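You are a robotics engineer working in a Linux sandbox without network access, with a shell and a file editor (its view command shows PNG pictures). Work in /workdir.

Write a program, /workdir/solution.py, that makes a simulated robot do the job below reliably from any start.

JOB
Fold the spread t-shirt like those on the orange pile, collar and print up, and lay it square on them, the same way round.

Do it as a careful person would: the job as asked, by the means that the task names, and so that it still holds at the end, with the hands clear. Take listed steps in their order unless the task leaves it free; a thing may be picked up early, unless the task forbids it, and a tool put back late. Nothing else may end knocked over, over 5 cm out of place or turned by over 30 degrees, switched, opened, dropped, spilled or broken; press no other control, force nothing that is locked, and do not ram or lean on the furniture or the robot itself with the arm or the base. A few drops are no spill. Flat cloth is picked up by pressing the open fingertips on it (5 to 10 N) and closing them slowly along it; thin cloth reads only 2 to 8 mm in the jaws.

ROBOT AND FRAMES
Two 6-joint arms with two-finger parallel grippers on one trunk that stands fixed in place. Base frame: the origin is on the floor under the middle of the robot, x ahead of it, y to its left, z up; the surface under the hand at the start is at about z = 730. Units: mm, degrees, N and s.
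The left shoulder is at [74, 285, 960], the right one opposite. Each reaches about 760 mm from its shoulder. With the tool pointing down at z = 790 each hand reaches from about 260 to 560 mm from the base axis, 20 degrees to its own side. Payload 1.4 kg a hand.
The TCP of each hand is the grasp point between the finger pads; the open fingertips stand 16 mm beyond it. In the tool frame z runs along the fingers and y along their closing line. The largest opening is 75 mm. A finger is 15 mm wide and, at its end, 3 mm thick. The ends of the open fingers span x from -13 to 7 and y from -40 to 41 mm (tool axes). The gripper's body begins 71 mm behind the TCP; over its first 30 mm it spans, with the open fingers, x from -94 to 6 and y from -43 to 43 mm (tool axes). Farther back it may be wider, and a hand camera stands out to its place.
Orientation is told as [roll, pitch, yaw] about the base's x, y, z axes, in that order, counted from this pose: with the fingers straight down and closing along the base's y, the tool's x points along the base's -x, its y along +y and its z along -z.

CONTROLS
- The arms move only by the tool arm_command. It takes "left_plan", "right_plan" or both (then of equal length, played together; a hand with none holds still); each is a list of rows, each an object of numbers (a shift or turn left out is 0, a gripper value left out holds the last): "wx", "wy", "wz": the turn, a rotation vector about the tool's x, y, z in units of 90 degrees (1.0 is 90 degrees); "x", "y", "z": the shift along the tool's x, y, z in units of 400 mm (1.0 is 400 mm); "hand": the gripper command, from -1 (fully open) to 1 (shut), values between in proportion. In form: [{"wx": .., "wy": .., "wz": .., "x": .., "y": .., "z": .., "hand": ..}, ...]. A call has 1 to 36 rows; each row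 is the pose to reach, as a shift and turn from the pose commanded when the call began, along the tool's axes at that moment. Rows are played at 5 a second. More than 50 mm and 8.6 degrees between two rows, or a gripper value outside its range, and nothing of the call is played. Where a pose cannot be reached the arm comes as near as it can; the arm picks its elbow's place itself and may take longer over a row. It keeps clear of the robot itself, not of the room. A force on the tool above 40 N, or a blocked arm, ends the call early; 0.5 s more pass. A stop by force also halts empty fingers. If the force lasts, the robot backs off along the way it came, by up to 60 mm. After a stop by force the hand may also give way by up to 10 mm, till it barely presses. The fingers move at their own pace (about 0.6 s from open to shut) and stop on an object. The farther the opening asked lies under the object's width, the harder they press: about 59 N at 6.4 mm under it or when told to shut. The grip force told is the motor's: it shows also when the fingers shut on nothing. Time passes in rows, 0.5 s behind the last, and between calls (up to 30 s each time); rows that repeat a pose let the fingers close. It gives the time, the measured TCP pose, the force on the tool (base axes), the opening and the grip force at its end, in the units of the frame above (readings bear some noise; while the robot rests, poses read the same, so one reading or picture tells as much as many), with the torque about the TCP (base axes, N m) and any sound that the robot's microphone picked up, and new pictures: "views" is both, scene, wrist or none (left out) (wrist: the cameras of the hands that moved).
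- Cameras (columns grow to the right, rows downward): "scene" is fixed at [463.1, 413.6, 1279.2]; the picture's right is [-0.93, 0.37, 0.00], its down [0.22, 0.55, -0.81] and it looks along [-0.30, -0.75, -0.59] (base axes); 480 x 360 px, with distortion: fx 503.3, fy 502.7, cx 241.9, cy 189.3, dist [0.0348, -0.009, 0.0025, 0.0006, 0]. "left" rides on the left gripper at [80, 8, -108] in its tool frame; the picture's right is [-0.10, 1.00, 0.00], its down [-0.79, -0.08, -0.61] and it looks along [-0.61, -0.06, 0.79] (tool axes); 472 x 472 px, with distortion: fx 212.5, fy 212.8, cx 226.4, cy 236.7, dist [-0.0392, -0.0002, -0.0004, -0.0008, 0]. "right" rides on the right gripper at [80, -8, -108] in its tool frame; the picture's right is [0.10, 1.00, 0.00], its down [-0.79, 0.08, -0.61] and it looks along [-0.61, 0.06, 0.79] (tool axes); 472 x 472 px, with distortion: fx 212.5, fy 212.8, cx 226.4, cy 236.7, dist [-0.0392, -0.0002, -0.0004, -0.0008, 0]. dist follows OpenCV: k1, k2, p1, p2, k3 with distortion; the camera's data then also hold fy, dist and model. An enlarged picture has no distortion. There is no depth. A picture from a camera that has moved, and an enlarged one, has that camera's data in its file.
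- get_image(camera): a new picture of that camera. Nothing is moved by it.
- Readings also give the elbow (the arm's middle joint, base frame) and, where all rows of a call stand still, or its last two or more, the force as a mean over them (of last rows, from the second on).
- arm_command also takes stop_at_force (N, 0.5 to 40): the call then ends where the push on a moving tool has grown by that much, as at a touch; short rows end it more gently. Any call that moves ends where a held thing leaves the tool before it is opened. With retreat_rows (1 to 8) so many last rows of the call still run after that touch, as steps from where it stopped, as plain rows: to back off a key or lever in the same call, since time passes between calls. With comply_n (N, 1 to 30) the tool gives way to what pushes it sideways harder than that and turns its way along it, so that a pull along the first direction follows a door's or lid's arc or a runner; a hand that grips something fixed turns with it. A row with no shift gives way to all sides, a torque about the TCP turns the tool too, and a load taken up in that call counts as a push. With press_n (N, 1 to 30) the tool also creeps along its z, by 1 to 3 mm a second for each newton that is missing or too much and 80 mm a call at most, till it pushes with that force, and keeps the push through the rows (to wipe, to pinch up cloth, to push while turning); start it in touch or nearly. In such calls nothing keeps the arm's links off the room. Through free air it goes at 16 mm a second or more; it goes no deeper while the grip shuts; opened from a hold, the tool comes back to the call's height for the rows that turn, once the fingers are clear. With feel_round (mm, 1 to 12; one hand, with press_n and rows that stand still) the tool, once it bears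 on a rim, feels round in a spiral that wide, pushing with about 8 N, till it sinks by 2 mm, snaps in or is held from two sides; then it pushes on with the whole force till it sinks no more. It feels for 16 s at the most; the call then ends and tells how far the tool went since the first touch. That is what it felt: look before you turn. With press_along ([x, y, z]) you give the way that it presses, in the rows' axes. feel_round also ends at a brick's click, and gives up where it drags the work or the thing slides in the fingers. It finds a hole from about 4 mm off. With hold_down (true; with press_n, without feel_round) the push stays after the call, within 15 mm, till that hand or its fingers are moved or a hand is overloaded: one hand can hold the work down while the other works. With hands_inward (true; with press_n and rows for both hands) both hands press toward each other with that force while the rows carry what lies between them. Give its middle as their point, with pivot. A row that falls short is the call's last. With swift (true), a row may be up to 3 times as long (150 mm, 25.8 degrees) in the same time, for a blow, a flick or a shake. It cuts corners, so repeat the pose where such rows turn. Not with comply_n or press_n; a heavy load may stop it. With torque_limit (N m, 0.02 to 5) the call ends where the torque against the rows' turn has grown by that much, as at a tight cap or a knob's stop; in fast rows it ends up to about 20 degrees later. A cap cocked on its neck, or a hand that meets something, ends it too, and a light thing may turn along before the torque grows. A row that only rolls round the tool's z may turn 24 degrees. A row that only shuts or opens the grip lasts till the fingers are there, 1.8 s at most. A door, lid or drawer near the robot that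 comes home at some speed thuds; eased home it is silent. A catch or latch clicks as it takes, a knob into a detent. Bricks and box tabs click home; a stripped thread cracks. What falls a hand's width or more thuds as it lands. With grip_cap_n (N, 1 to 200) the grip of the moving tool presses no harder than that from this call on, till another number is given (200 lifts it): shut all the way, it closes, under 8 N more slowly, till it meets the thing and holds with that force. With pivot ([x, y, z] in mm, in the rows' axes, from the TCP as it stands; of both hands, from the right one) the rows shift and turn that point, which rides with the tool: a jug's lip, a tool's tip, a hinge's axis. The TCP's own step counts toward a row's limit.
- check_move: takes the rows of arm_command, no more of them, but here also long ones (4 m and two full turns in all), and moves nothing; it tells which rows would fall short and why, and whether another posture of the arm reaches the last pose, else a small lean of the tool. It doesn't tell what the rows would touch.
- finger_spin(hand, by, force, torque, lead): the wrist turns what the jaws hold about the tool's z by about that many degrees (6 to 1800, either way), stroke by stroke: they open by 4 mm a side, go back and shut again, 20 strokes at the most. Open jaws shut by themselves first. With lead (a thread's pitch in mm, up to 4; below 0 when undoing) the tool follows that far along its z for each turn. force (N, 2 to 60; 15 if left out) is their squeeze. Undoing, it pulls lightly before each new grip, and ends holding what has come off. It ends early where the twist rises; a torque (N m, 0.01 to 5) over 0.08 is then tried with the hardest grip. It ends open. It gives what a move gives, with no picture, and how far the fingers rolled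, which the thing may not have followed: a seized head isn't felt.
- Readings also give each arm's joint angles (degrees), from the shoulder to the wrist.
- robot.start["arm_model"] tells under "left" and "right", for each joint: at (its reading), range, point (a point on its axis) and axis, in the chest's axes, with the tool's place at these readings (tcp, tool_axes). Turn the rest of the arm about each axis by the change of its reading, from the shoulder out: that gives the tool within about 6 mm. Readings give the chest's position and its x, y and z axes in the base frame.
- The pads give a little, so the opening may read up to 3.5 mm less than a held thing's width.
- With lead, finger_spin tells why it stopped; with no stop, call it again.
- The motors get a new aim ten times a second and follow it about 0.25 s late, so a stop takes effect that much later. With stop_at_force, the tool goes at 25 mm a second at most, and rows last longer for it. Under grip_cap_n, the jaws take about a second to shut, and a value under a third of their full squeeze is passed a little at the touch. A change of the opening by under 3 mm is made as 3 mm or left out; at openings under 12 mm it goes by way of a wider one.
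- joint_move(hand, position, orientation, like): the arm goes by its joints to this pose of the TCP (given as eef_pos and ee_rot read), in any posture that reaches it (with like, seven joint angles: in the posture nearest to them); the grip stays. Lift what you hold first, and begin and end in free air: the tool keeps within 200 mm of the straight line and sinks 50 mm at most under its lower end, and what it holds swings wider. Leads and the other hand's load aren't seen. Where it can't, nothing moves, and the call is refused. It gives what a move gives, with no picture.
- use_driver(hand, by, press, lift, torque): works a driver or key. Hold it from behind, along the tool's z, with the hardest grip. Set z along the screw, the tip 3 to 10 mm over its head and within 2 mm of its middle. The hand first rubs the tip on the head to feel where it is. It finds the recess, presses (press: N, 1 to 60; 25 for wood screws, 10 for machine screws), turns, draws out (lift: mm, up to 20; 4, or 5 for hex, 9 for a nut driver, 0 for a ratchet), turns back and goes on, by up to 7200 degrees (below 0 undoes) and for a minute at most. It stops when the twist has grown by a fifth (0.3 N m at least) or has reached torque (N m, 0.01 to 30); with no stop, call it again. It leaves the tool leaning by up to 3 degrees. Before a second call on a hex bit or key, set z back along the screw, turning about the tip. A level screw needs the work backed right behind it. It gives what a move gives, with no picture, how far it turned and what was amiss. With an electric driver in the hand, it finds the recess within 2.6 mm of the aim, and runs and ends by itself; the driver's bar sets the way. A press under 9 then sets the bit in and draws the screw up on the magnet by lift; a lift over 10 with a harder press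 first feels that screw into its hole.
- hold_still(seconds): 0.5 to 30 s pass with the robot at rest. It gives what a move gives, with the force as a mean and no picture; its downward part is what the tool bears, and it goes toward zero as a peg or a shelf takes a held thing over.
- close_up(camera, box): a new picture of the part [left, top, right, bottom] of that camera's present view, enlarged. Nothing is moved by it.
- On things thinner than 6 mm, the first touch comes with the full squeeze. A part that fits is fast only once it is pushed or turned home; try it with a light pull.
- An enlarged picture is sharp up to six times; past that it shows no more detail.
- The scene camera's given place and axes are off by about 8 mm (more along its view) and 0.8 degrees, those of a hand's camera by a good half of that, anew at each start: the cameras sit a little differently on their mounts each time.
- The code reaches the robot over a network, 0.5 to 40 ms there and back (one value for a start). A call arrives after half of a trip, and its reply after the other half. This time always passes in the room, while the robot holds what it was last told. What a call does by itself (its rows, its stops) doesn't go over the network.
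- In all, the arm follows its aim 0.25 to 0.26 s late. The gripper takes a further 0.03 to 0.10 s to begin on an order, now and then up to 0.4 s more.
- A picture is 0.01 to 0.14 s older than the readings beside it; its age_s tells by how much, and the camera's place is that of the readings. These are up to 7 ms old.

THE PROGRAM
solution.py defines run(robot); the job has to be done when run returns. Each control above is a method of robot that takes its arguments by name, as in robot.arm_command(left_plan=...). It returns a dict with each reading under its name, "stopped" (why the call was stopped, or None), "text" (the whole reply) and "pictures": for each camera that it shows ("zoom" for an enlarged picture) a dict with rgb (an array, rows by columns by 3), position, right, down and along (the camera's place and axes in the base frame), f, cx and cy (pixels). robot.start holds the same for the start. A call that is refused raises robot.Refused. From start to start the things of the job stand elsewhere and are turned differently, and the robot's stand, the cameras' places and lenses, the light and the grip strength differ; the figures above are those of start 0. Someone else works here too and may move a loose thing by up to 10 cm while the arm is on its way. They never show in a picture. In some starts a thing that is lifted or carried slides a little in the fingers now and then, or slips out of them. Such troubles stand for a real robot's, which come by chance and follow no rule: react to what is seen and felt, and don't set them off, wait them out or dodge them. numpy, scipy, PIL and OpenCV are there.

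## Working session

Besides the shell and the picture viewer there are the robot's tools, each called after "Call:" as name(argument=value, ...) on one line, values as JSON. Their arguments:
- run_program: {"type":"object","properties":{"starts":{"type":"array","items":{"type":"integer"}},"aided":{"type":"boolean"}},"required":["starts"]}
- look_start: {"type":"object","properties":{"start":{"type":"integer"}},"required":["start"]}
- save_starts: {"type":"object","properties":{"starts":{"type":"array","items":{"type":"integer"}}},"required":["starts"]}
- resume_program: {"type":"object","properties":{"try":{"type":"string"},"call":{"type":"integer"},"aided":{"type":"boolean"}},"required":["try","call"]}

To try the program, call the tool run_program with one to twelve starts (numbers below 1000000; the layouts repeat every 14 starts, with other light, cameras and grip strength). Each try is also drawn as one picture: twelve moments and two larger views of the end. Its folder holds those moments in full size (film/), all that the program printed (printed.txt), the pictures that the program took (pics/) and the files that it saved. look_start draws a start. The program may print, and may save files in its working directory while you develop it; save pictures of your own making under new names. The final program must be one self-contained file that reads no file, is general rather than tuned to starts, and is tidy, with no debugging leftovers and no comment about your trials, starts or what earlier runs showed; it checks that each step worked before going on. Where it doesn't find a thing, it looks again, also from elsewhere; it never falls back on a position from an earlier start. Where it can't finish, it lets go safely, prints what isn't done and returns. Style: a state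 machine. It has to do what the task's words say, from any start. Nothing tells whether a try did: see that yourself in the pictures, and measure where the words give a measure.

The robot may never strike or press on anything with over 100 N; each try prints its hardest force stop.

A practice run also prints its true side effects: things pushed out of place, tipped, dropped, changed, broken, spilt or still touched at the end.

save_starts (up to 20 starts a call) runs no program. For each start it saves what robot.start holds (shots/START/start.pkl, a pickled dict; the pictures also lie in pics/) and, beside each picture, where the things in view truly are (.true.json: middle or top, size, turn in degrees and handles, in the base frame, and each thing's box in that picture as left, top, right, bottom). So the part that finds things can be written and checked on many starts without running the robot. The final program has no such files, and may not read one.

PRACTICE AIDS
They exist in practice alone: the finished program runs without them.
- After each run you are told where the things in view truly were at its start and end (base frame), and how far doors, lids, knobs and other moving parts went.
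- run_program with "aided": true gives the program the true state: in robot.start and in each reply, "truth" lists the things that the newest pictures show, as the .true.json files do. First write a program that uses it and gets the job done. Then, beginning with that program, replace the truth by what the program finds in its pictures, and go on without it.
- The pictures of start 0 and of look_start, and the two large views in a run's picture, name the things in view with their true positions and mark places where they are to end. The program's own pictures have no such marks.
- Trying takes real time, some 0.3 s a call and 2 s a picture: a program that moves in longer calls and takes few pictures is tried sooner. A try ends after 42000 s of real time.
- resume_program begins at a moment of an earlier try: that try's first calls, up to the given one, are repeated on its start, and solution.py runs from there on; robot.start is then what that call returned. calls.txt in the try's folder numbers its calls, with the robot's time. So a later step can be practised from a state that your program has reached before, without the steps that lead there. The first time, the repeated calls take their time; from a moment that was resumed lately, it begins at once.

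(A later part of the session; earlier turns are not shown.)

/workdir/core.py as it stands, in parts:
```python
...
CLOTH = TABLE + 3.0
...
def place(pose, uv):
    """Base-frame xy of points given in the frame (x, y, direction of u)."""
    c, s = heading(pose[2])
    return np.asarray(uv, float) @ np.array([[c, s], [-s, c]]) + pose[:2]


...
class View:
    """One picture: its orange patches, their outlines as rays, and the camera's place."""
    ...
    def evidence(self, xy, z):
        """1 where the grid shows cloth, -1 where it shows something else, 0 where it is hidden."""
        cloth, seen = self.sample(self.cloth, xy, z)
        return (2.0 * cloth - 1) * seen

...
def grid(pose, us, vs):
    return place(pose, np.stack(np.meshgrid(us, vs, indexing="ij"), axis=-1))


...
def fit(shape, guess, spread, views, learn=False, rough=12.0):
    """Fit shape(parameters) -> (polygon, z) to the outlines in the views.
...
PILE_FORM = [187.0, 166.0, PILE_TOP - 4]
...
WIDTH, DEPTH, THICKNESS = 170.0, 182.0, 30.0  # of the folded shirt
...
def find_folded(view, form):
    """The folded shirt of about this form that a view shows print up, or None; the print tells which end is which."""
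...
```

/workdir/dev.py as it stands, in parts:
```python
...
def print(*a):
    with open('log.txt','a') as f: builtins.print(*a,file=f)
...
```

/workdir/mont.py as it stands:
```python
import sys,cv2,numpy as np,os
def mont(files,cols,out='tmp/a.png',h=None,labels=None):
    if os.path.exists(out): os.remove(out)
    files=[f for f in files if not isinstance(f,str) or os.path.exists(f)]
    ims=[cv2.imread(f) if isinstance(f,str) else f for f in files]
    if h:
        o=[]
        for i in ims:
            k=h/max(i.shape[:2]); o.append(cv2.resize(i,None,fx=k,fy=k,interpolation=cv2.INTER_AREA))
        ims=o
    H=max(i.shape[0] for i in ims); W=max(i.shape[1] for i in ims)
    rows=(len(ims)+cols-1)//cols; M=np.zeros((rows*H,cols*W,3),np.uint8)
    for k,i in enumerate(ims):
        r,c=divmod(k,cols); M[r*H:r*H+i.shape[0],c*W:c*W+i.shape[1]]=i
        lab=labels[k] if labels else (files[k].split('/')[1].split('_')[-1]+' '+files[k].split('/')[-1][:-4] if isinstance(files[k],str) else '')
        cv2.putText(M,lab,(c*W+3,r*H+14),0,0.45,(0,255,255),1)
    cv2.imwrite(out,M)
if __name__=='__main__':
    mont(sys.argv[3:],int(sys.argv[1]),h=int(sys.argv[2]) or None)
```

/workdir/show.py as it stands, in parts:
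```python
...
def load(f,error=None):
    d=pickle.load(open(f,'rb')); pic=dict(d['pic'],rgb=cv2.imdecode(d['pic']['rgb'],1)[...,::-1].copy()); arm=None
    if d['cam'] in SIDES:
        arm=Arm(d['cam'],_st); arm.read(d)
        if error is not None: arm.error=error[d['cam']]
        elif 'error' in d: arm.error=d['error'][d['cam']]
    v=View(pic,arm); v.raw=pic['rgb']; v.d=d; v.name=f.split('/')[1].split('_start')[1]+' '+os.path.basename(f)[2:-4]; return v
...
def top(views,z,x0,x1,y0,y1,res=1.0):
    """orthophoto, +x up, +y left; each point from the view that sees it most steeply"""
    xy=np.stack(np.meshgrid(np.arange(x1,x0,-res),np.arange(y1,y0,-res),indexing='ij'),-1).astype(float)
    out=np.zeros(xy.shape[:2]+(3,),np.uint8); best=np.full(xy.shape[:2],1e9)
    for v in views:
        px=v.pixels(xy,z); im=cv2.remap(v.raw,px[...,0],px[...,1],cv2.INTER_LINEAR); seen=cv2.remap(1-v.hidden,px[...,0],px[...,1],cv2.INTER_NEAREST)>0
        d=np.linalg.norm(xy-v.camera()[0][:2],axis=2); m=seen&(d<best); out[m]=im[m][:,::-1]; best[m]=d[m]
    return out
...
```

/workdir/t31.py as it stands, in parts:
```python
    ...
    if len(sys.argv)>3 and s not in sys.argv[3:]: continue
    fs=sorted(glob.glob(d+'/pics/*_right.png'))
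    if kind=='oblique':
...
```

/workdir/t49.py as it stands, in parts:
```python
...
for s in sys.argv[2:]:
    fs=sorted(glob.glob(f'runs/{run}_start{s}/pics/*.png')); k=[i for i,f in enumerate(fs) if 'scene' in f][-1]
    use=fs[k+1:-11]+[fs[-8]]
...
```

View /workdir/tmp/a1.png

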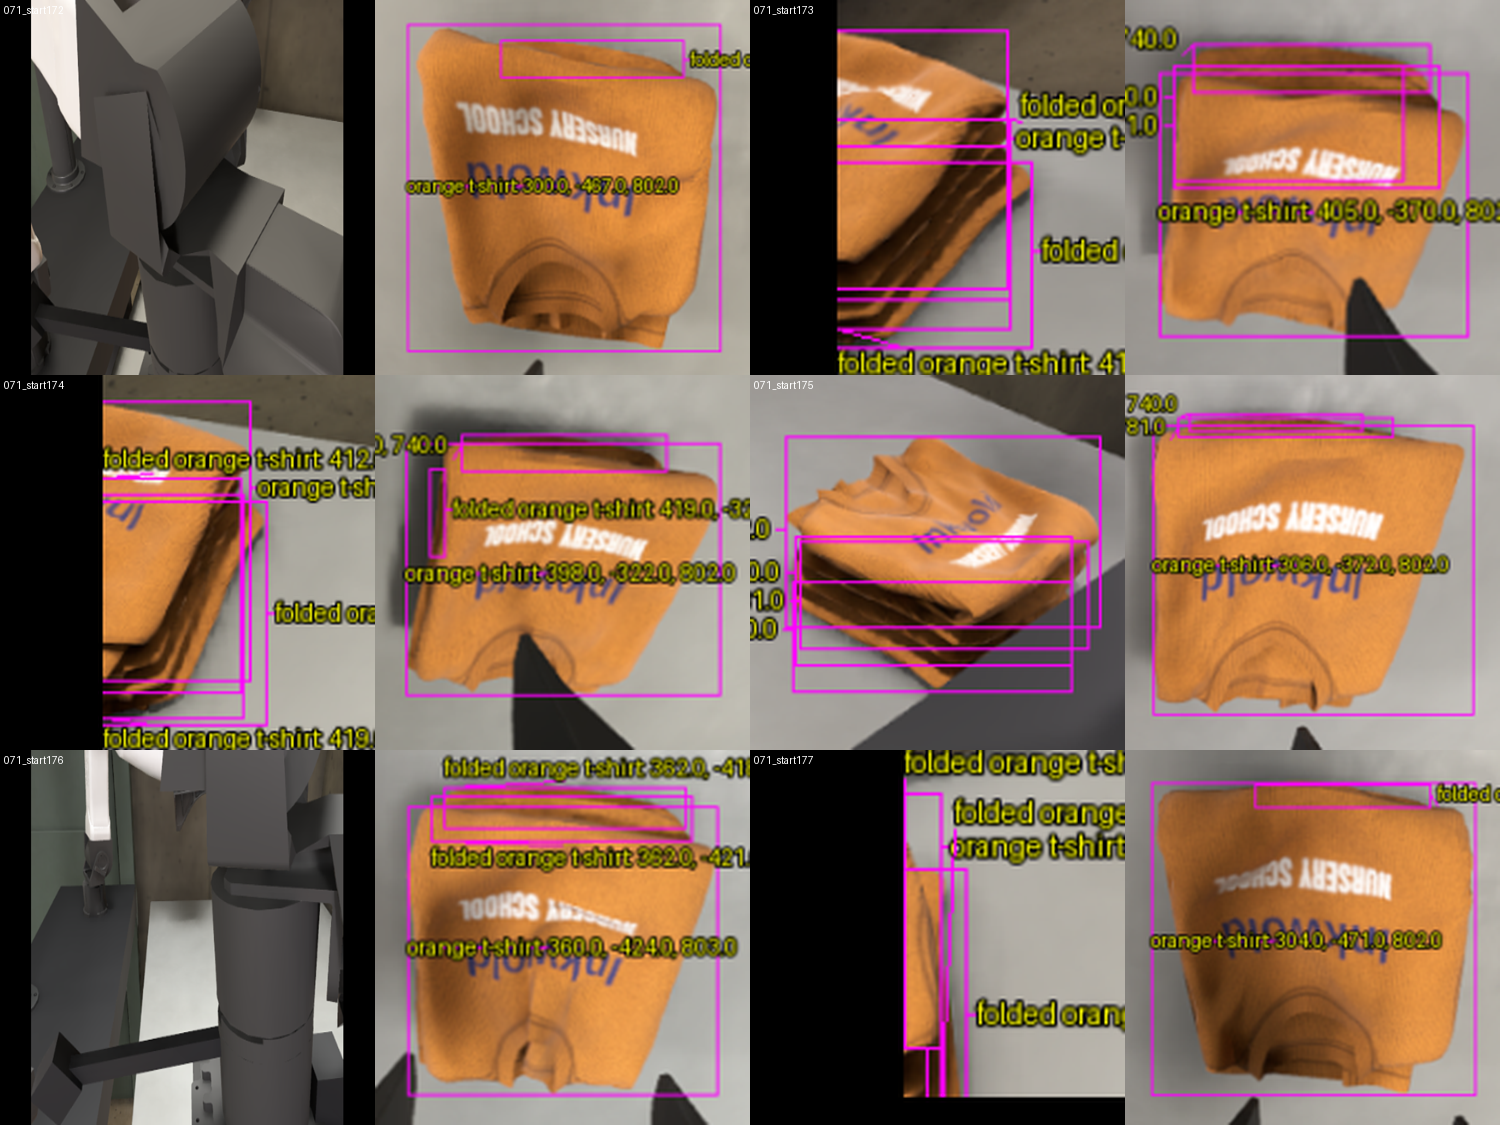

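View /workdir/tmp/a2.png

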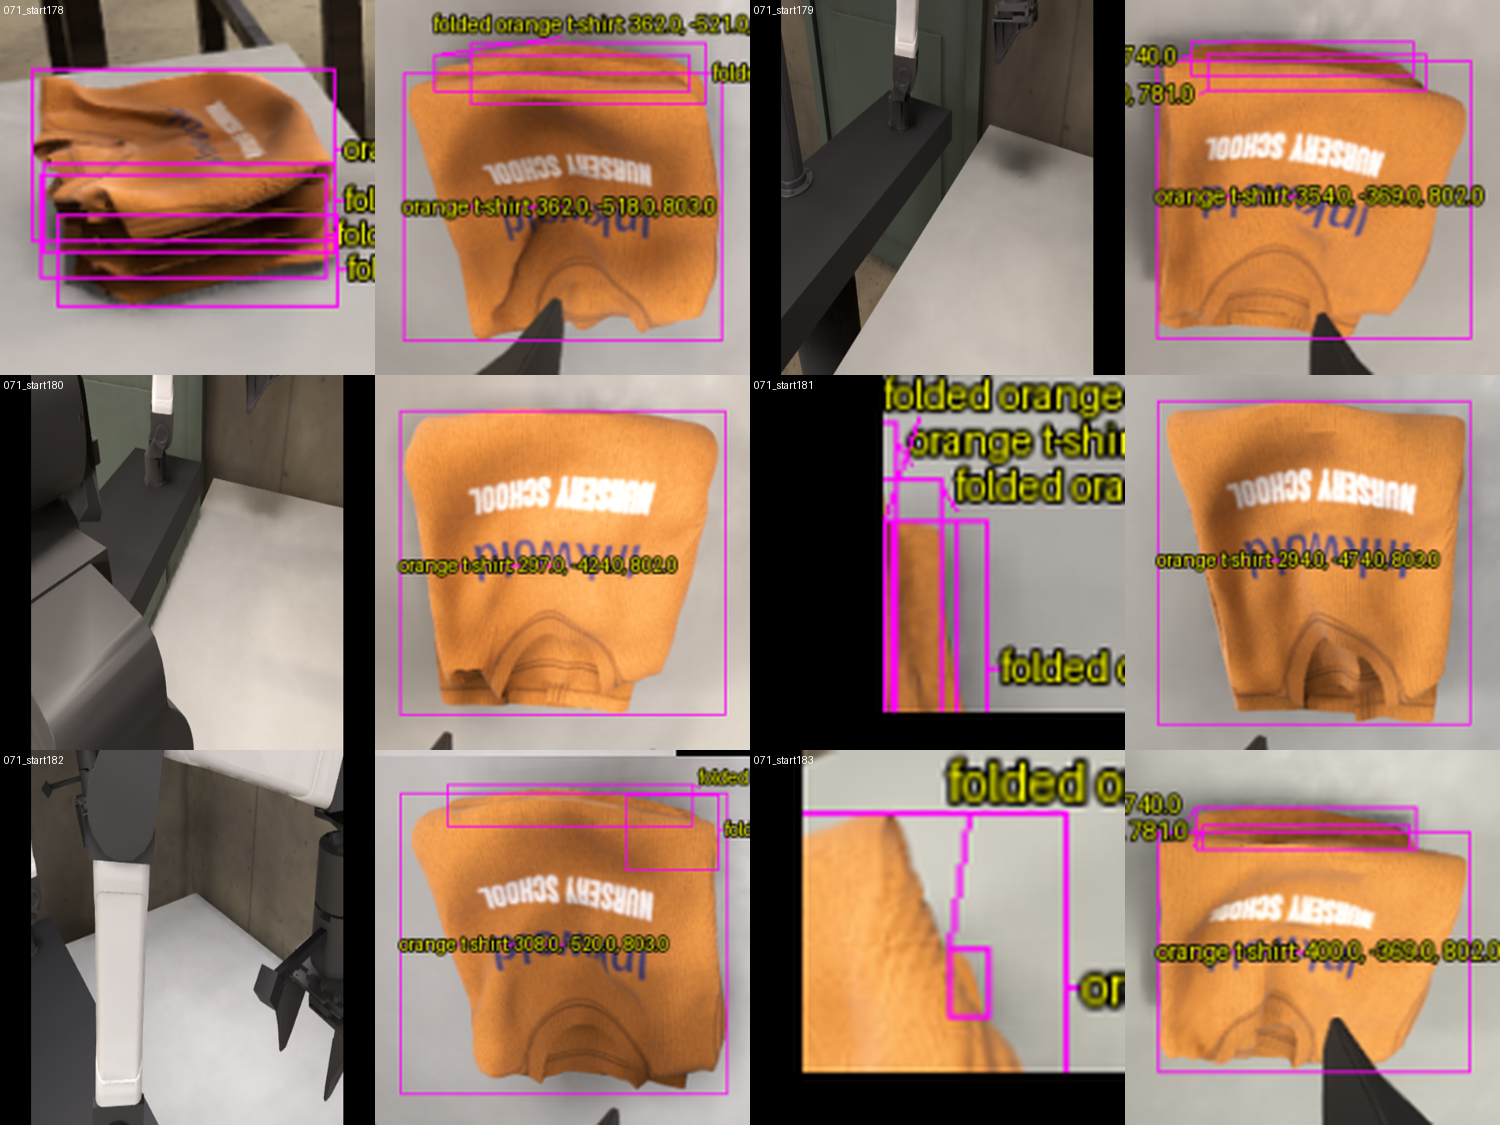

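```bash
cd /workdir && cat t62.py; cat t47.py; cat t48.py; ls runs/071_start180/pics | grep png | tr '\n' ' '; cat show.py
```

```text
# bundles from above (aided runs): t62.py RUN [starts]
from show import *
run=sys.argv[1]; ims=[];lab=[]
for d in sorted(glob.glob(f'runs/{run}_start*'),key=lambda d:int(d.split('start')[1])):
    d=d[5:]
    if len(sys.argv)>2 and d.split('start')[1] not in sys.argv[2:]: continue
    C=files(d,'*carry_right')
    if len(C)<3: continue
    v=load(C[2]); t=[t for t in v.d['truth'] if 'neck' in t][0]; pc=np.array(t['centre'][:2]); r=.7
    im=top([v],748,pc[0]-120,pc[0]+120,pc[1]-130,pc[1]+130,r)
    def px(P): return np.c_[(pc[1]+130-P[:,1])/r,(pc[0]+120-P[:,0])/r].astype(np.int32)
    for P in [t['neck']]+t['own_corners'][:2]: cv2.circle(im,tuple(px(np.array([P[:2]]))[0].tolist()),3,(0,255,0),-1)
    ims.append(im); lab.append('%s top %d'%(d.replace('_start',' '),t['top_z']-730))
mont(ims,4,labels=lab)
# neck's lateral offset in the shirt's own box, stage by stage (aided runs)
import sys,pickle,glob,numpy as np
def T(f): return [t for t in pickle.load(open(f,'rb'))['truth'] if 'neck' in t]
def own(s):
    c=np.array(s['corners'])[:,:2]; m=c.mean(0); n=np.array(s['neck'][:2])-m
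    e=[c[1]-c[0],c[2]-c[1]]; e=[x/np.linalg.norm(x) for x in e]; L=[np.linalg.norm(c[1]-c[0]),np.linalg.norm(c[2]-c[1])]
    k=int(abs(n@e[1])>abs(n@e[0])); u=e[k]*np.sign(n@e[k]); v=np.array([-u[1],u[0]])
    h=np.array(s['own_corners'])[:2,:2]-m
    return '%3.0fx%3.0f a%4.0f n%4.0f,%3.0f h%4.0f,%3.0f t%3.0f'%(L[k],L[1-k],np.degrees(np.arctan2(u[1],u[0])),n@u,n@v,(h@u).mean(),(h@v).mean(),s['top_z']-(791 if s['centre'][2]>780 else 730))
for run in sys.argv[1:]:
  for d in sorted(glob.glob(f'runs/{run}_start*'),key=lambda d:int(d.split('start')[1])):
    out=[]
    for pat,k in (('halve_left',0),('carry_right',2),('smooth_right',0),('inspect_right',0)):
        f=sorted(glob.glob(d+f'/v_*{pat}.pkl'))
        s=T(f[k]) if len(f)>k else []
        out.append(own(s[0]) if s else '-')
    print(d.split('start')[1].rjust(3),' | '.join(out))
# end state from above with the truth's box (white), +15 mm (red), pile's stated box (cyan): t48.py RUN [starts]
from show import *
run=sys.argv[1]; ims=[];lab=[]
for d in sorted(glob.glob(f'runs/{run}_start*'),key=lambda d:int(d.split('start')[1])):
    d=d[5:]
    if len(sys.argv)>2 and d.split('start')[1] not in sys.argv[2:]: continue
    es=files(d,'*inspect_right'); c=files(d,'*_right')
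    if not es: continue
    T=[t for f in c for t in pickle.load(open(f,'rb')).get('truth') or [] if 'size' in t]
    p=max(T[::-1],key=lambda t:t['centre'][2]); pc=np.array(p['centre'][:2])
    v=load(es[-2]); r=.8
    im=top([v],808,pc[0]-145,pc[0]+145,pc[1]-140,pc[1]+140,r)
    def px(P): return np.c_[(pc[1]+140-P[:,1])/r,(pc[0]+145-P[:,0])/r].astype(np.int32)
    t=[t for t in v.d['truth'] if 'neck' in t][0]; C=np.array(t['corners'])[:,:2]; m=C.mean(0)
    a,b=C[1]-C[0],C[2]-C[1]; G=np.array([m+s*(a/2+15*unit(a))+q*(b/2+15*unit(b)) for s,q in((-1,-1),(1,-1),(1,1),(-1,1))])
    cv2.polylines(im,[px(C)],True,(255,255,255)); cv2.polylines(im,[px(G)],True,(0,0,255))
    for P in [t['neck']]+t['own_corners'][:2]: cv2.circle(im,tuple(px(np.array([P[:2]]))[0].tolist()),3,(0,255,0),-1)
    ims.append(im); lab.append('%s top %d'%(d.replace('_start',' '),t['top_z']-791))
mont(ims,4,labels=lab)
000_left.png 000_right.png 000_scene.png 002_left.png 003_right.png 004_scene.png 006_left.png 007_right.png 010_left.png 011_right.png 013_right.png 015_right.png 018_left.png 019_right.png 020_scene.png 030_left.png 031_right.png 032_scene.png 035_left.png 036_right.png 042_left.png 043_right.png 056_left.png 057_right.png 058_scene.png 060_left.png 061_right.png 069_left.png 070_right.png 080_left.png 081_right.png 082_scene.png 086_left.png 091_left.png 098_right.png 103_right.png 109_left.png 118_right.png 120_right.png 122_right.png 125_right.png 127_right.png 140_right.png 146_right.png 148_right.png 183_right.png 185_right.png import pickle,glob,sys,os,cv2,numpy as np
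from core import *
from mont import mont
np.set_printoptions(precision=1,suppress=True,linewidth=200)
_st=pickle.load(open('/workdir/shots/0/start.pkl','rb'))
def load(f,error=None):
    d=pickle.load(open(f,'rb')); pic=dict(d['pic'],rgb=cv2.imdecode(d['pic']['rgb'],1)[...,::-1].copy()); arm=None
    if d['cam'] in SIDES:
        arm=Arm(d['cam'],_st); arm.read(d)
        if error is not None: arm.error=error[d['cam']]
        elif 'error' in d: arm.error=d['error'][d['cam']]
    v=View(pic,arm); v.raw=pic['rgb']; v.d=d; v.name=f.split('/')[1].split('_start')[1]+' '+os.path.basename(f)[2:-4]; return v
def files(run,pat='*'): return sorted(glob.glob(f'/workdir/runs/{run}/v_{pat}.pkl'.replace('/workdir/','')))
def draw(v,shapes=(),edges=True):
    im=v.raw[...,::-1].copy()
    if edges and len(v.edge):
        for p in v.pixels(v.ground(v.edge,733),733): cv2.circle(im,(int(round(p[0])),int(round(p[1]))),1,(0,255,0),-1)
    for poly,z in shapes:
        pts=np.vstack([np.linspace(a,b,12) for a,b in zip(poly,np.roll(poly,-1,0))]); px=v.pixels(pts,z)
        for a,b in zip(px[:-1],px[1:]):
            if a[0]!=-9 and b[0]!=-9: cv2.line(im,tuple(np.round(a).astype(int).tolist()),tuple(np.round(b).astype(int).tolist()),(255,255,0),1)
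    return im
def top(views,z,x0,x1,y0,y1,res=1.0):
    """orthophoto, +x up, +y left; each point from the view that sees it most steeply"""
    xy=np.stack(np.meshgrid(np.arange(x1,x0,-res),np.arange(y1,y0,-res),indexing='ij'),-1).astype(float)
    out=np.zeros(xy.shape[:2]+(3,),np.uint8); best=np.full(xy.shape[:2],1e9)
    for v in views:
        px=v.pixels(xy,z); im=cv2.remap(v.raw,px[...,0],px[...,1],cv2.INTER_LINEAR); seen=cv2.remap(1-v.hidden,px[...,0],px[...,1],cv2.INTER_NEAREST)>0
        d=np.linalg.norm(xy-v.camera()[0][:2],axis=2); m=seen&(d<best); out[m]=im[m][:,::-1]; best[m]=d[m]
    return out
if __name__=='__main__':
    vs=[load(f) for a in sys.argv[3:] for f in files(*a.split(':'))]
    mont([v.raw[...,::-1] for v in vs],int(sys.argv[1]),h=int(sys.argv[2]) or None,labels=[v.name for v in vs])
```

```bash
cd /workdir && cat > t66.py <<'EOF'
# clean run: strip (left overview), hem view, bundle, laid, final  (t66.py RUN starts)
import sys,glob,json,cv2,numpy as np
from core import *
from show import top
from mont import mont
run=sys.argv[1]; ims=[];lab=[]
def pic(f):
    d=json.load(open(f[:-3]+'json')); d['rgb']=cv2.imread(f)[...,::-1].copy(); v=View(d); v.raw=d['rgb']; return v
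for s in sys.argv[2:]:
    d=f'runs/{run}_start{s}'
    fs=sorted(glob.glob(d+'/pics/*_right.png')); ls=sorted(glob.glob(d+'/pics/*_left.png')); sc=sorted(glob.glob(d+'/pics/*_scene.png'))
    n=int(sc[-1].split('/')[-1][:3])
    a,b=pic(f'{d}/pics/{n-2:03d}_left.png'),pic(f'{d}/pics/{n-1:03d}_right.png')
    im=top([a,b],737,260,560,-180,320,1.6); ims.append(np.ascontiguousarray(np.rot90(im))); lab.append(s)
    ims.append(cv2.resize(pic(ls[-1]).raw[:330,60:400,::-1],None,fx=.95,fy=.95)); lab.append('hem')
    p=pic(fs[-8]); g=find_folded(p,[DEPTH,WIDTH,CLOTH+12]); 
    xy=grid(np.zeros(3),np.arange(250,650,4.),np.arange(-200,250,4.)); m=p.evidence(xy,745)>0; c=xy[m].mean(0)
    im=top([p],748,c[0]-125,c[0]+125,c[1]-125,c[1]+125,.8); ims.append(np.ascontiguousarray(np.rot90(im,-1))); lab.append('bundle')
    p=pic(fs[-10]); g=find_folded(p,PILE_FORM); g=fit(folded_shape,g,[20,20,10,10,10,1],[p])[0]; c=place(g,(g[3]/2,0))
    ims.append(top([pic(fs[-4])],812,c[0]-125,c[0]+125,c[1]-125,c[1]+125,.8)); lab.append('laid')
H=313
rows=[np.hstack([cv2.putText(cv2.resize(i,(int(i.shape[1]*H/i.shape[0]),H)),l,(3,14),0,.5,(0,255,255)) for i,l in zip(ims[k:k+4],lab[k:k+4])]) for k in range(0,len(ims),4)]
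cv2.imwrite('tmp/a.png',np.vstack(rows))
EOF
python t66.py 071 176 178 180 177
```

```text
(no output)
```

View /workdir/tmp/a.png

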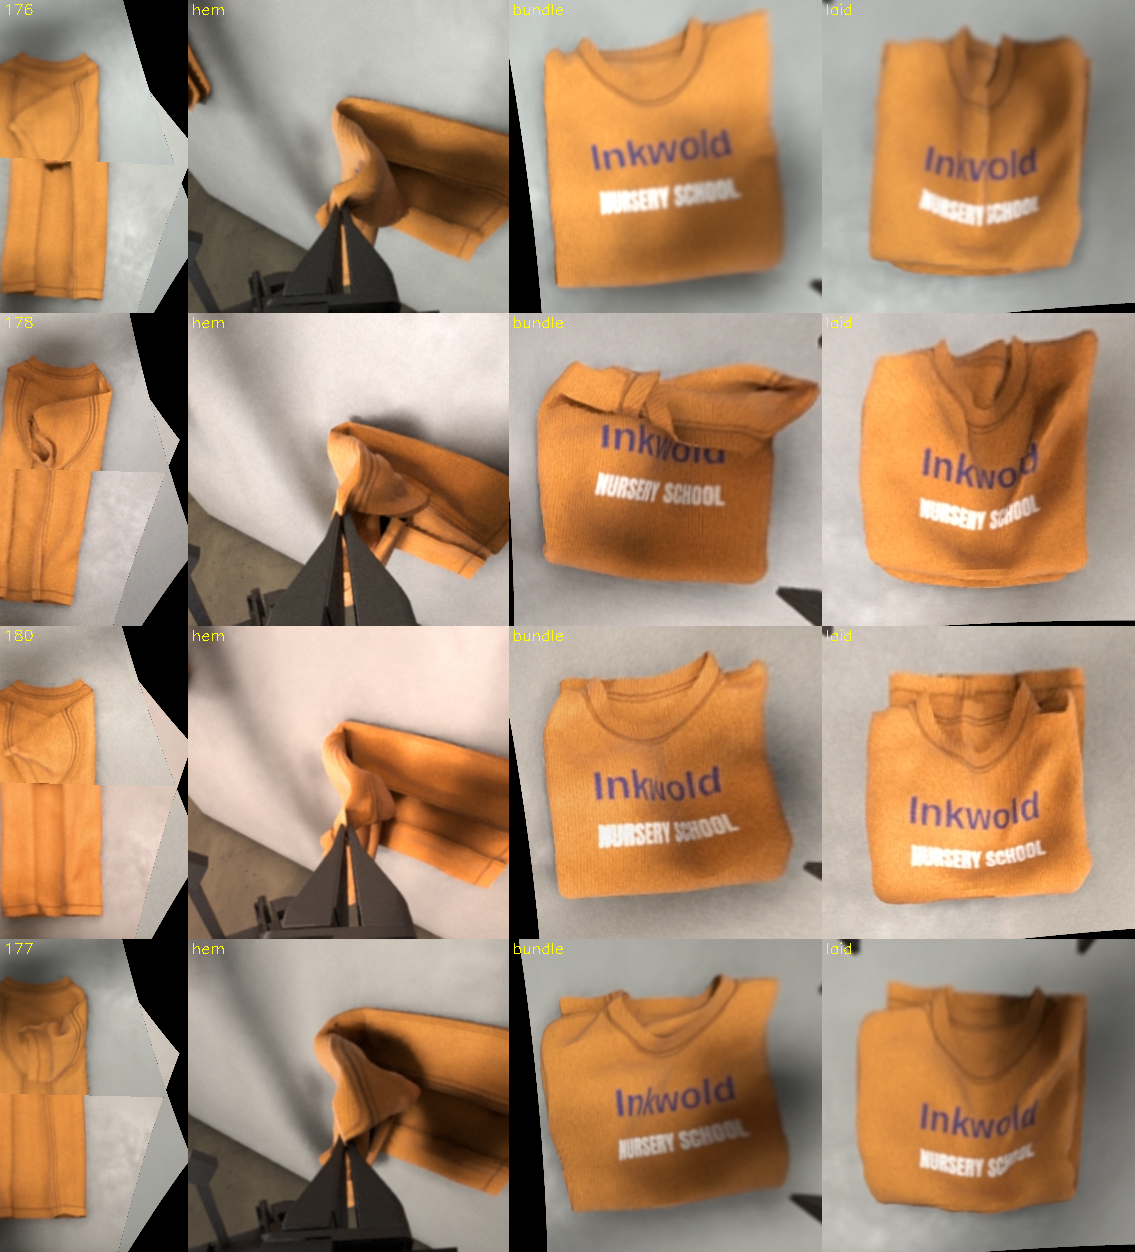

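```bash
cd /workdir && python t47.py 068 069 070; python - <<'EOF'
import sys,glob,json,cv2,numpy as np
from core import *
from show import top
from mont import mont
def pic(f):
    d=json.load(open(f[:-3]+'json')); d['rgb']=cv2.imread(f)[...,::-1].copy(); v=View(d); v.raw=d['rgb']; return v
ims=[]
for s in (180,181):
    fs=sorted(glob.glob(f'runs/071_start{s}/pics/*_right.png'))
    for f in (fs[-10],fs[-9]):
        ims.append(cv2.resize(pic(f).raw[:260,90:370,::-1],None,fx=1.6,fy=1.6,interpolation=cv2.INTER_CUBIC))
mont(ims,2)
EOF
```

```text
160 369x160 a -91 n 192, -1 h-181, -9 t 22 | 176x170 a 106 n  94,  4 h  60, -9 t 45 | 163x176 a  -0 n  91, -1 h  73, -7 t 42 | 163x183 a   0 n  92, -2 h  76, -9 t 38
161 372x158 a -92 n 194,  7 h-177, -8 t 32 | 163x172 a  89 n 103,  9 h  79, -0 t 36 | 165x192 a   0 n  94, -6 h  86, -6 t 49 | 165x198 a  -0 n  93, -2 h  89, -6 t 46
162 371x162 a -85 n 193, -4 h-178,-10 t 29 | 168x172 a 100 n  84, -0 h  80, 13 t 45 | 175x170 a   2 n  71,-11 h  81,  4 t 37 | 177x171 a   2 n  71, -9 h  82,  4 t 35
163 375x160 a -94 n 191,  1 h-182, -3 t 40 | 176x176 a  90 n  91,  8 h  68, -5 t 36 | 165x177 a  -6 n  93, -1 h  79, -2 t 43 | 164x185 a  -1 n  91, -6 h  82,-15 t 47
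164 375x182 a -88 n 196, 10 h-175, -1 t 30 | 172x179 a  96 n  84,-12 h  79, 10 t 50 | 183x168 a   3 n  71,-18 h  86,  4 t 43 | 184x169 a   3 n  68,-18 h  86,  2 t 31
165 370x161 a -89 n 193, -4 h-182, -3 t 33 | 168x177 a  99 n  75,  2 h  75, -8 t 41 | 165x167 a  -5 n  83, 10 h  84, -0 t 38 | 181x168 a  -6 n  81, 13 h  85,  1 t 34
166 366x125 a -92 n 186, -2 h-186,-21 t 36 | 155x170 a  89 n  93,  1 h  78, 14 t 41 | 178x179 a  -3 n  80,-13 h  86,  6 t 45 | 180x183 a  -3 n  79, -7 h  87,  8 t 37
167 373x153 a -88 n 191,  2 h-182, -5 t 24 | 175x167 a  99 n  94,  1 h  74, -6 t 39 | 165x159 a   0 n  80, -1 h  78, -2 t 48 | 167x163 a   0 n  80,  1 h  79, -2 t 41
168 372x150 a -85 n 194,  4 h-183, -7 t 28 | 169x171 a  98 n  89, -3 h  84,  3 t 42 | 182x176 a  -4 n  80,-10 h  90, -2 t 37 | 183x175 a  -5 n  80, -5 h  90, -0 t 35
169 371x159 a -89 n 193,  6 h-176, -4 t 30 | 172x178 a 102 n  91, -2 h  66, -2 t 49 | 165x172 a   4 n  85, 11 h  80,  3 t 47 | 165x173 a   3 n  83, 14 h  82,  2 t 43
170 376x117 a -83 n 186,  1 h-185,-21 t 31 | 168x167 a 101 n  93,  5 h  76,  8 t 38 | 164x169 a  -3 n  87, -2 h  82,  6 t 36 | 179x169 a  -3 n  85, -1 h  82,  5 t 33
171 374x156 a -87 n 191,  8 h-183, -5 t 26 | 172x174 a 102 n  37,-10 h  73, -1 t 68 | 165x172 a  -3 n  91,-10 h  81, -0 t 41 | 167x173 a  -4 n  88,-13 h  82, -1 t 39
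148 375x151 a -88 n 191,  3 h-182,-11 t 27 | 175x168 a  95 n  76, -5 h  84,  9 t 43 | 188x170 a  -1 n  64,  6 h  91,  9 t 42 | 189x171 a  -1 n  64,  8 h  93,  8 t 35
149 374x157 a -94 n 191,  1 h-178, -3 t 31 | 169x178 a  91 n  76,  9 h  80, -1 t 41 | 195x156 a  -6 n  56, 15 h  86,  4 t 46 | 197x157 a  -6 n  56, 16 h  86,  4 t 37
150 372x162 a -95 n 193,  5 h-180, -5 t 25 | 173x167 a  85 n  79,  0 h  86,  0 t 44 | 183x166 a   2 n  61, -5 h  91,  1 t 48 | 184x168 a   2 n  61, -3 h  92,  2 t 37
151 378x163 a -92 n 191, 15 h-182, -9 t 30 | 168x179 a  88 n  85, -2 h  81, 12 t 43 | 179x170 a   3 n  76,-12 h  86,  6 t 41 | 179x172 a   3 n  72, -9 h  86,  5 t 35
152 370x157 a -89 n 194, -1 h-182, -6 t 24 | 162x169 a  90 n  69,  2 h  81,  3 t 39 | 193x172 a  -4 n  67, -5 h  91, -2 t 37 | 194x172 a  -4 n  68,  2 h  91, -1 t 35
153 375x158 a -87 n 194,  4 h-179, -8 t 27 | 168x179 a  98 n  86,  3 h  78,  8 t 40 | 176x167 a   1 n  74,  1 h  85,  4 t 39 | 178x169 a   1 n  75,  3 h  85,  4 t 33
154 376x158 a -86 n 195,  6 h-181,-10 t 29 | 169x179 a  99 n  42,-18 h  80,  7 t 56 | 180x175 a  -4 n  80, -2 h  88, 11 t 36 | 181x176 a  -4 n  78, -1 h  88, 11 t 33
155 374x159 a -91 n 193,  5 h-179,-10 t 28 | 170x173 a  93 n  91, -8 h  80, 10 t 40 | 186x171 a  -3 n  67,-12 h  88,  7 t 44 | 184x170 a  -3 n  65, -9 h  87,  9 t 36
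156 378x140 a -88 n 191, 11 h-185, -2 t 25 | 177x160 a 108 n  91, -5 h  83,-10 t 50 | 171x171 a   4 n  83, -5 h  86, -4 t 48 | 171x170 a   5 n  82, -5 h  86, -6 t 38
157 369x160 a -86 n 194, -0 h-183, -7 t 22 | 163x177 a 102 n  80, 10 h  85, 17 t 48 | 175x167 a   2 n  76, -5 h  87,  6 t 40 | 175x166 a   3 n  74,  5 h  87,  7 t 37
158 371x126 a -93 n 186,  0 h-191,-13 t 29 | 157x166 a  93 n  88, 11 h  80,  3 t 39 | 167x180 a  -8 n  94, 17 h  86,  4 t 37 | 170x181 a  -8 n  93, 18 h  87,  4 t 33
159 368x137 a -89 n 187,-10 h-185,-11 t 26 | 171x178 a  96 n  86,  8 h  78, -1 t 38 | 184x167 a  -4 n  77,  5 h  82,  3 t 35 | 185x168 a  -5 n  74,  9 h  82,  5 t 34
148 368x149 a -86 n 190, -8 h-181, -5 t 30 | 166x169 a  94 n  84, -1 h  79, -1 t 47 | 166x163 a   0 n  79, -2 h  83, -2 t 48 | 167x165 a   1 n  79,  1 h  83, -2 t 38
149 375x168 a -94 n 192,  3 h-182, -7 t 40 | 179x172 a  97 n  98,  4 h  76, -6 t 37 | 162x167 a  -4 n  90,  4 h  82,  0 t 46 | 182x168 a  -6 n  87, 11 h  82,  1 t 45
150 374x163 a -94 n 193,  4 h-181, -5 t 25 | 172x166 a  81 n  74,  1 h  85,  3 t 38 | 195x164 a  -4 n  59, -2 h  91,  3 t 37 | 196x167 a  -6 n  57,  0 h  92,  4 t 31
151 371x125 a -93 n 186, -0 h-185,-22 t 30 | 170x173 a  87 n  96, 12 h  85, 10 t 42 | 177x180 a  -1 n  88, 11 h  89, 13 t 45 | 178x183 a   0 n  86, 14 h  88, 13 t 42
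153 372x160 a -94 n 191,  1 h-180, -1 t 25 | 163x164 a  71 n  92, 16 h  77, 35 t 47 | 177x207 a  -8 n  89,-13 h  92, 14 t 42 | 179x205 a  -8 n  88,-11 h  92, 14 t 31
155 374x153 a -89 n 192,  3 h-186, -6 t 24 | 164x170 a  94 n  79,-13 h  82, -1 t 46 | 186x171 a  -5 n  78, -6 h  88,  1 t 36 | 186x172 a  -6 n  79, -4 h  89,  2 t 34
156 380x136 a -92 n 191,  7 h-183,-14 t 26 | 158x167 a  95 n  70,  6 h  79,  2 t 45 | 183x161 a  -5 n  74,  9 h  86, -0 t 40 | 183x164 a  -4 n  75,  9 h  87,  1 t 37
157 367x136 a -90 n 188, -7 h-186,-20 t 28 | 163x176 a 100 n  88,  6 h  82, 11 t 39 | 190x182 a  -2 n  73, -1 h  88,  4 t 47 | 187x185 a  -2 n  75,  7 h  89,  5 t 33
158 366x153 a -92 n 193,  3 h-179,-11 t 27 | 166x166 a  92 n  86,  6 h  82, 10 t 48 | 181x182 a  -1 n  80, -6 h  89, -1 t 40 | 183x184 a  -3 n  78, -1 h  89, -0 t 33
161 368x158 a -90 n 190,  7 h-181, -5 t 29 | 163x171 a  91 n  66,  3 h  85,  3 t 41 | 179x177 a  -3 n  78, -4 h  87, -2 t 47 | 181x179 a  -4 n  75,  4 h  88,  1 t 46
166 378x142 a -91 n 189, 12 h-185,-17 t 26 | 177x184 a  98 n  68,-15 h  80,  2 t 40 | 168x176 a  -0 n  71,-11 h  86,  9 t 47 | 167x178 a  -1 n  72, -6 h  86, 11 t 40
168 375x130 a -86 n 188, -2 h-191,-18 t 31 | 166x174 a  93 n  79, 16 h  85,  8 t 39 | 193x169 a  -3 n  64, 14 h  93,  4 t 45 | 194x169 a  -4 n  61, 19 h  92,  5 t 42
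```

View /workdir/tmp/a.png

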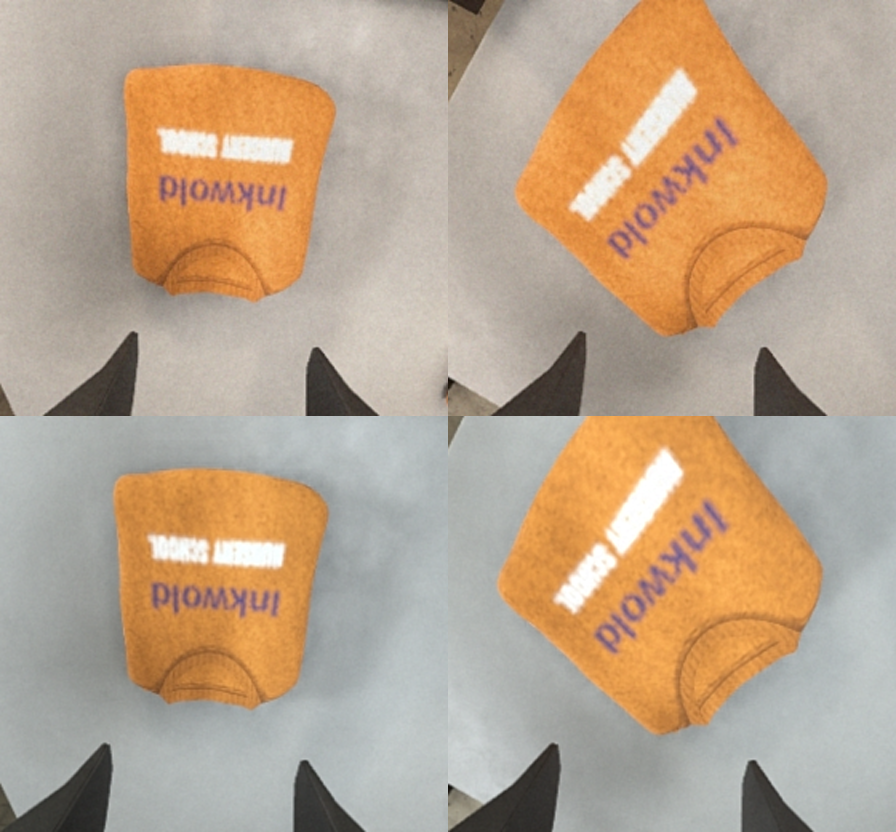

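```bash
cd /workdir && cat wrap.py; cat tmp/sol_053.py; ls runs/070_start150/ | grep pkl | tr '\n' ' '; cat > t67.py <<'EOF'
# neck - hem along the shirt at each picture from the bundle on (aided runs)
import sys,pickle,glob,numpy as np
for run in sys.argv[1:]:
  for d in sorted(glob.glob(f'runs/{run}_start*'),key=lambda d:int(d.split('start')[1])):
    out=[]
    for f in sorted(glob.glob(d+'/v_*_right.pkl')):
        st=f.split('_')[-2]
        if st not in('carry','lay','smooth','inspect'): continue
        D=pickle.load(open(f,'rb')); t=[t for t in D.get('truth') or [] if 'neck' in t]
        if not t: out.append(st[0]+'   -'); continue
        t=t[0]; n=np.array(t['neck']); h=np.mean(t['own_corners'][:2],0); c=np.array(t['centre'])
        out.append(st[0]+'%4.0f'%(np.linalg.norm((n-c)[:2])-np.linalg.norm((h-c)[:2])))
    print(d.split('start')[1],' '.join(out))
EOF
python t67.py 068 070
```

```text
"""Development wrapper: logs, pickles and variants around core.py."""
import os, pickle, time, traceback, glob, re, shutil
import numpy as np, cv2
import core
np.set_printoptions(precision=1,suppress=True,linewidth=200)
def log(*a):
    with open('log.txt','a') as f: print(*[round(float(x),2) if isinstance(x,float) else x for x in a],file=f)
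class Spy:
    def __init__(s,robot): s.r=robot; s.start=robot.start; s.Refused=robot.Refused; s.job=None; s.state='start'; s.n=0; s.k=0; s.trace=[]; s.t0=time.time(); s.last=robot.start; s.keep(robot.start)
    def keep(s,rep):
        for name,pic in (rep.get('pictures') or {}).items():
            d={k:v for k,v in rep.items() if k not in('pictures','text','arm_model')}; d['cam']=name
            d['pic']=dict(pic,rgb=cv2.imencode('.png',pic['rgb'][...,::-1])[1])
            if s.job: d['error']={h:a.error.copy() for h,a in s.job.arms.items()}
            pickle.dump(d,open('v_%03d_%s_%s.pkl'%(s.k,s.state,name),'wb')); s.k+=1
        for t in rep.get('truth') or []:
            if 'neck' in t:
                now=np.r_[t['centre'],t['top_z'],t['neck'],np.ravel([c[:2] for c in t['own_corners']])].astype(int)
                if np.abs(now-s.__dict__.get('tr',0)).max()>2: s.tr=now; log('      T mid',now[:3],'top',now[3],'neck',now[4:7],'hem',now[7:11],'slv',now[11:])
                break
    def __getattr__(s,name):
        f=getattr(s.r,name)
        def call(**kw):
            s.n+=1
            try: rep=f(**kw)
            except s.Refused as e: log('REFUSED',name,e); raise
            if name=='get_image': pass
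            elif name=='check_move': log('  check',rep['text'][:200]); return rep
            elif name=='joint_move': log('  joint_move',kw['hand'],rep['stopped'])
            else:
                out=[]
                for h in core.SIDES:
                    if h+'_plan' in kw:
                        a=s.job.arms[h]; r=kw[h+'_plan'][-1]; p,R=a.told
                        told=(p+R@np.array([r['x'],r['y'],r['z']])*400,R@core.turn(np.array([r['wx'],r['wy'],r['wz']])*90))
                        a.read(rep); s.trace.append(dict(n=s.n,state=s.state,side=h,told=told,before=a.told,reading=a.reading,goal=a.goal,pose=a.pose,F=rep[h+'_force'],M=rep[h+'_wrist_torque'],press='press_n' in kw,rows=len(kw[h+'_plan']),op=rep[h+'_opening'],stop=rep['stopped']))
                        out.append('%s tip%s err%s told%s F%s op %.1f/%.0f'%(h[0],a.tip.round().astype(int).tolist(),(a.pose[0]-a.goal[0]).round().astype(int).tolist(),(told[0]-a.reading[0]).round().astype(int).tolist(),np.round(rep[h+'_force']).astype(int).tolist(),rep[h+'_opening'],rep[h+'_grip_force']))
                log('  #%d t%.1f r%d %s%s'%(s.n,rep['time_s'],time.time()-s.t0,'P ' if 'press_n' in kw else '',' | '.join(out).replace(', ',',')),'STOP '+rep['stopped'] if rep['stopped'] else '')
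                pickle.dump(s.trace,open('trace.pkl','wb'))
            s.last={**{k:v for k,v in s.last.items() if k not in('pictures','truth')},**rep}; s.keep(s.last)
            return rep
        return call
SOURCE='*'
def key(rep): return '%.1f_%.1f_%.1f'%(rep['time_s'],rep['left_eef_pos'][0],rep['right_eef_pos'][0])
def main(robot,vary=None,until=None):
    start=int(re.search(r'start(\d+)',os.getcwd()).group(1)); shutil.copy(core.__file__,'core_used.py')
    if vary: log('variant',vary(start))
    core.Job.note=lambda self,*a: log('  >',*a); core.Job.note_look=lambda self,*c: self.hands.look(*c)
    spy=Spy(robot); state='survey'
    if robot.start['time_s']>1:
        saved=[pickle.load(open(f,'rb')) for f in glob.glob('/workdir/runs/%s_start%d/state_*.pkl'%(SOURCE,start))]
        t,state,blob=min(saved,key=lambda d:abs(d[0]-robot.start['time_s'])); job=pickle.loads(blob); job.hands.robot=spy; log('resumed',t,robot.start['time_s'],state)
    else: job=core.Job(spy)
    spy.job=job; n=0
    try:
        while state and state!=until and n<40:
            log('==',state,'after call',spy.n); spy.state=state; n+=1
            job.hands.robot=None; pickle.dump((spy.last['time_s'],state,pickle.dumps(job)),open('state_%02d_%s.pkl'%(n,state),'wb')); job.hands.robot=spy
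            state=job.step(state) if hasattr(job,'step') else getattr(job,state)()
    except Exception as e:
        log(traceback.format_exc()); print(state,repr(e)[:150])
    print('end',state,'t=%.0f real=%.0f'%(spy.last['time_s'],time.time()-spy.t0))
import sys; sys.path.insert(0,'/workdir')
import wrap
def run(robot): wrap.main(robot)
state_01_survey.pkl state_02_shift.pkl state_03_shift.pkl state_04_flip.pkl state_05_side.pkl state_06_halve.pkl state_07_carry.pkl state_08_lay.pkl state_09_smooth.pkl state_10_inspect.pkl trace.pkl v_000_start_scene.pkl v_001_start_right.pkl v_002_start_left.pkl v_003_survey_left.pkl v_004_survey_right.pkl v_005_survey_scene.pkl v_006_survey_left.pkl v_007_survey_right.pkl v_008_survey_left.pkl v_009_survey_right.pkl v_010_survey_right.pkl v_011_survey_right.pkl v_012_shift_left.pkl v_013_shift_right.pkl v_014_shift_scene.pkl v_015_shift_left.pkl v_016_shift_right.pkl v_017_shift_scene.pkl v_018_flip_left.pkl v_019_flip_right.pkl v_020_flip_left.pkl v_021_flip_right.pkl v_022_flip_left.pkl v_023_flip_right.pkl v_024_flip_scene.pkl v_025_flip_left.pkl v_026_flip_right.pkl v_027_flip_scene.pkl v_028_side_left.pkl v_029_side_right.pkl v_030_side_scene.pkl v_031_side_left.pkl v_032_side_right.pkl v_033_side_left.pkl v_034_side_right.pkl v_035_side_left.pkl v_036_side_right.pkl v_037_side_left.pkl v_038_side_right.pkl v_039_side_scene.pkl v_040_halve_left.pkl v_041_halve_right.pkl v_042_halve_scene.pkl v_043_halve_left.pkl v_044_halve_left.pkl v_045_halve_left.pkl v_046_halve_right.pkl v_047_halve_right.pkl v_048_halve_right.pkl v_049_halve_left.pkl v_050_halve_left.pkl v_051_halve_right.pkl v_052_halve_scene.pkl v_053_carry_right.pkl v_054_carry_right.pkl v_055_carry_right.pkl v_056_carry_right.pkl v_057_carry_right.pkl v_058_carry_right.pkl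 v_059_carry_right.pkl v_060_lay_right.pkl v_061_lay_right.pkl v_062_lay_scene.pkl v_063_smooth_right.pkl v_064_smooth_right.pkl v_065_inspect_right.pkl v_066_inspect_right.pkl v_067_inspect_scene.pkl 160 c  34 c  34 c  34 c  34 c  34 c  34 c  30 l  41 l  17 s  18 s  18 i  15 i  15
161 c  24 c  24 c  24 c  24 c  24 c  24 c  19 l  19 l   7 s   7 s   7 i   4 i   4
162 c   4 c   4 c   4 c   4 c   4 c   4 c  -2 l  -5 l -11 s -10 s -10 i -11 i -11
163 c  22 c  22 c  22 c  22 c  22 c  22 c  21 l  26 l  14 s  14 s  14 i   8 i   8
164 c   5 c   5 c   5 c   5 c   5 c   5 c   5 l   2 l -13 s -13 s -13 i -15 i -15
165 c  -1 c  -1 c  -1 c  -1 c  -1 c  -1 c   0 l  -2 l  -1 s  -1 s  -1 i  -4 i  -4
166 c  14 c  14 c  14 c  14 c  14 c  14 c  12 l   9 l  -4 s  -5 s  -5 i  -7 i  -7
167 c  19 c  19 c  19 c  19 c  19 c  19 c  15 l  12 l   2 s   2 s   2 i   1 i   1
168 c   6 c   6 c   6 c   6 c   6 c   6 c   2 l   1 l -10 s  -9 s  -9 i  -9 i  -9
169 c  26 c  26 c  26 c  26 c  26 c  26 c  22 l  28 l   4 s   5 s   5 i   2 i   2
170 c  16 c  16 c  16 c  16 c  16 c  16 c  11 l  21 l   6 s   6 s   6 i   4 i   4
171 c -34 c -34 c -34 c -34 c -34 c -34 c  26 l  33 l   8 s  10 s  10 i   7 i   7
148 c   5 c   5 c   5 c   5 c   5 c   5 c   8 l   6 l  -4 s  -4 s  -4 i  -4 i  -4
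149 c  22 c  22 c  22 c  22 c  22 c  22 c  20 l  19 l   8 s   7 s   7 i   4 i   4
150 c -11 c -11 c -11 c -11 c -11 c -11 c -16 l -20 l -32 s -32 s -32 i -35 i -35
151 c  12 c  12 c  12 c  12 c  12 c  12 c   8 l   7 l  -3 s  -2 s  -2 i  -3 i  -3
153 c  11 c  11 c  11 c  11 c  11 c  11 c  10 l   7 l  -0 s  -0 s  -0 i  -3 i  -3
155 c  -2 c  -2 c  -2 c  -2 c  -2 c  -2 c  -3 l  -3 l -10 s -10 s -10 i -10 i -10
156 c  -9 c  -9 c  -9 c  -9 c  -9 c  -9 c  -7 l -11 l -13 s -12 s -12 i -12 i -12
157 c   5 c   5 c   5 c   5 c   5 c   5 c  -1 l  -3 l -15 s -15 s -15 i -13 i -13
158 c   4 c   4 c   4 c   4 c   4 c   4 c   6 l   7 l  -8 s  -8 s  -8 i -11 i -11
161 c -19 c -19 c -19 c -19 c -19 c -19 c -18 l -21 l  -9 s  -9 s  -9 i -12 i -12
166 c -10 c -10 c -10 c -10 c -10 c -10 c -12 l -14 l -14 s -14 s -14 i -14 i -14
168 c  -5 c  -5 c  -5 c  -5 c  -5 c  -5 c -11 l -17 l -29 s -29 s -29 i -30 i -30
```

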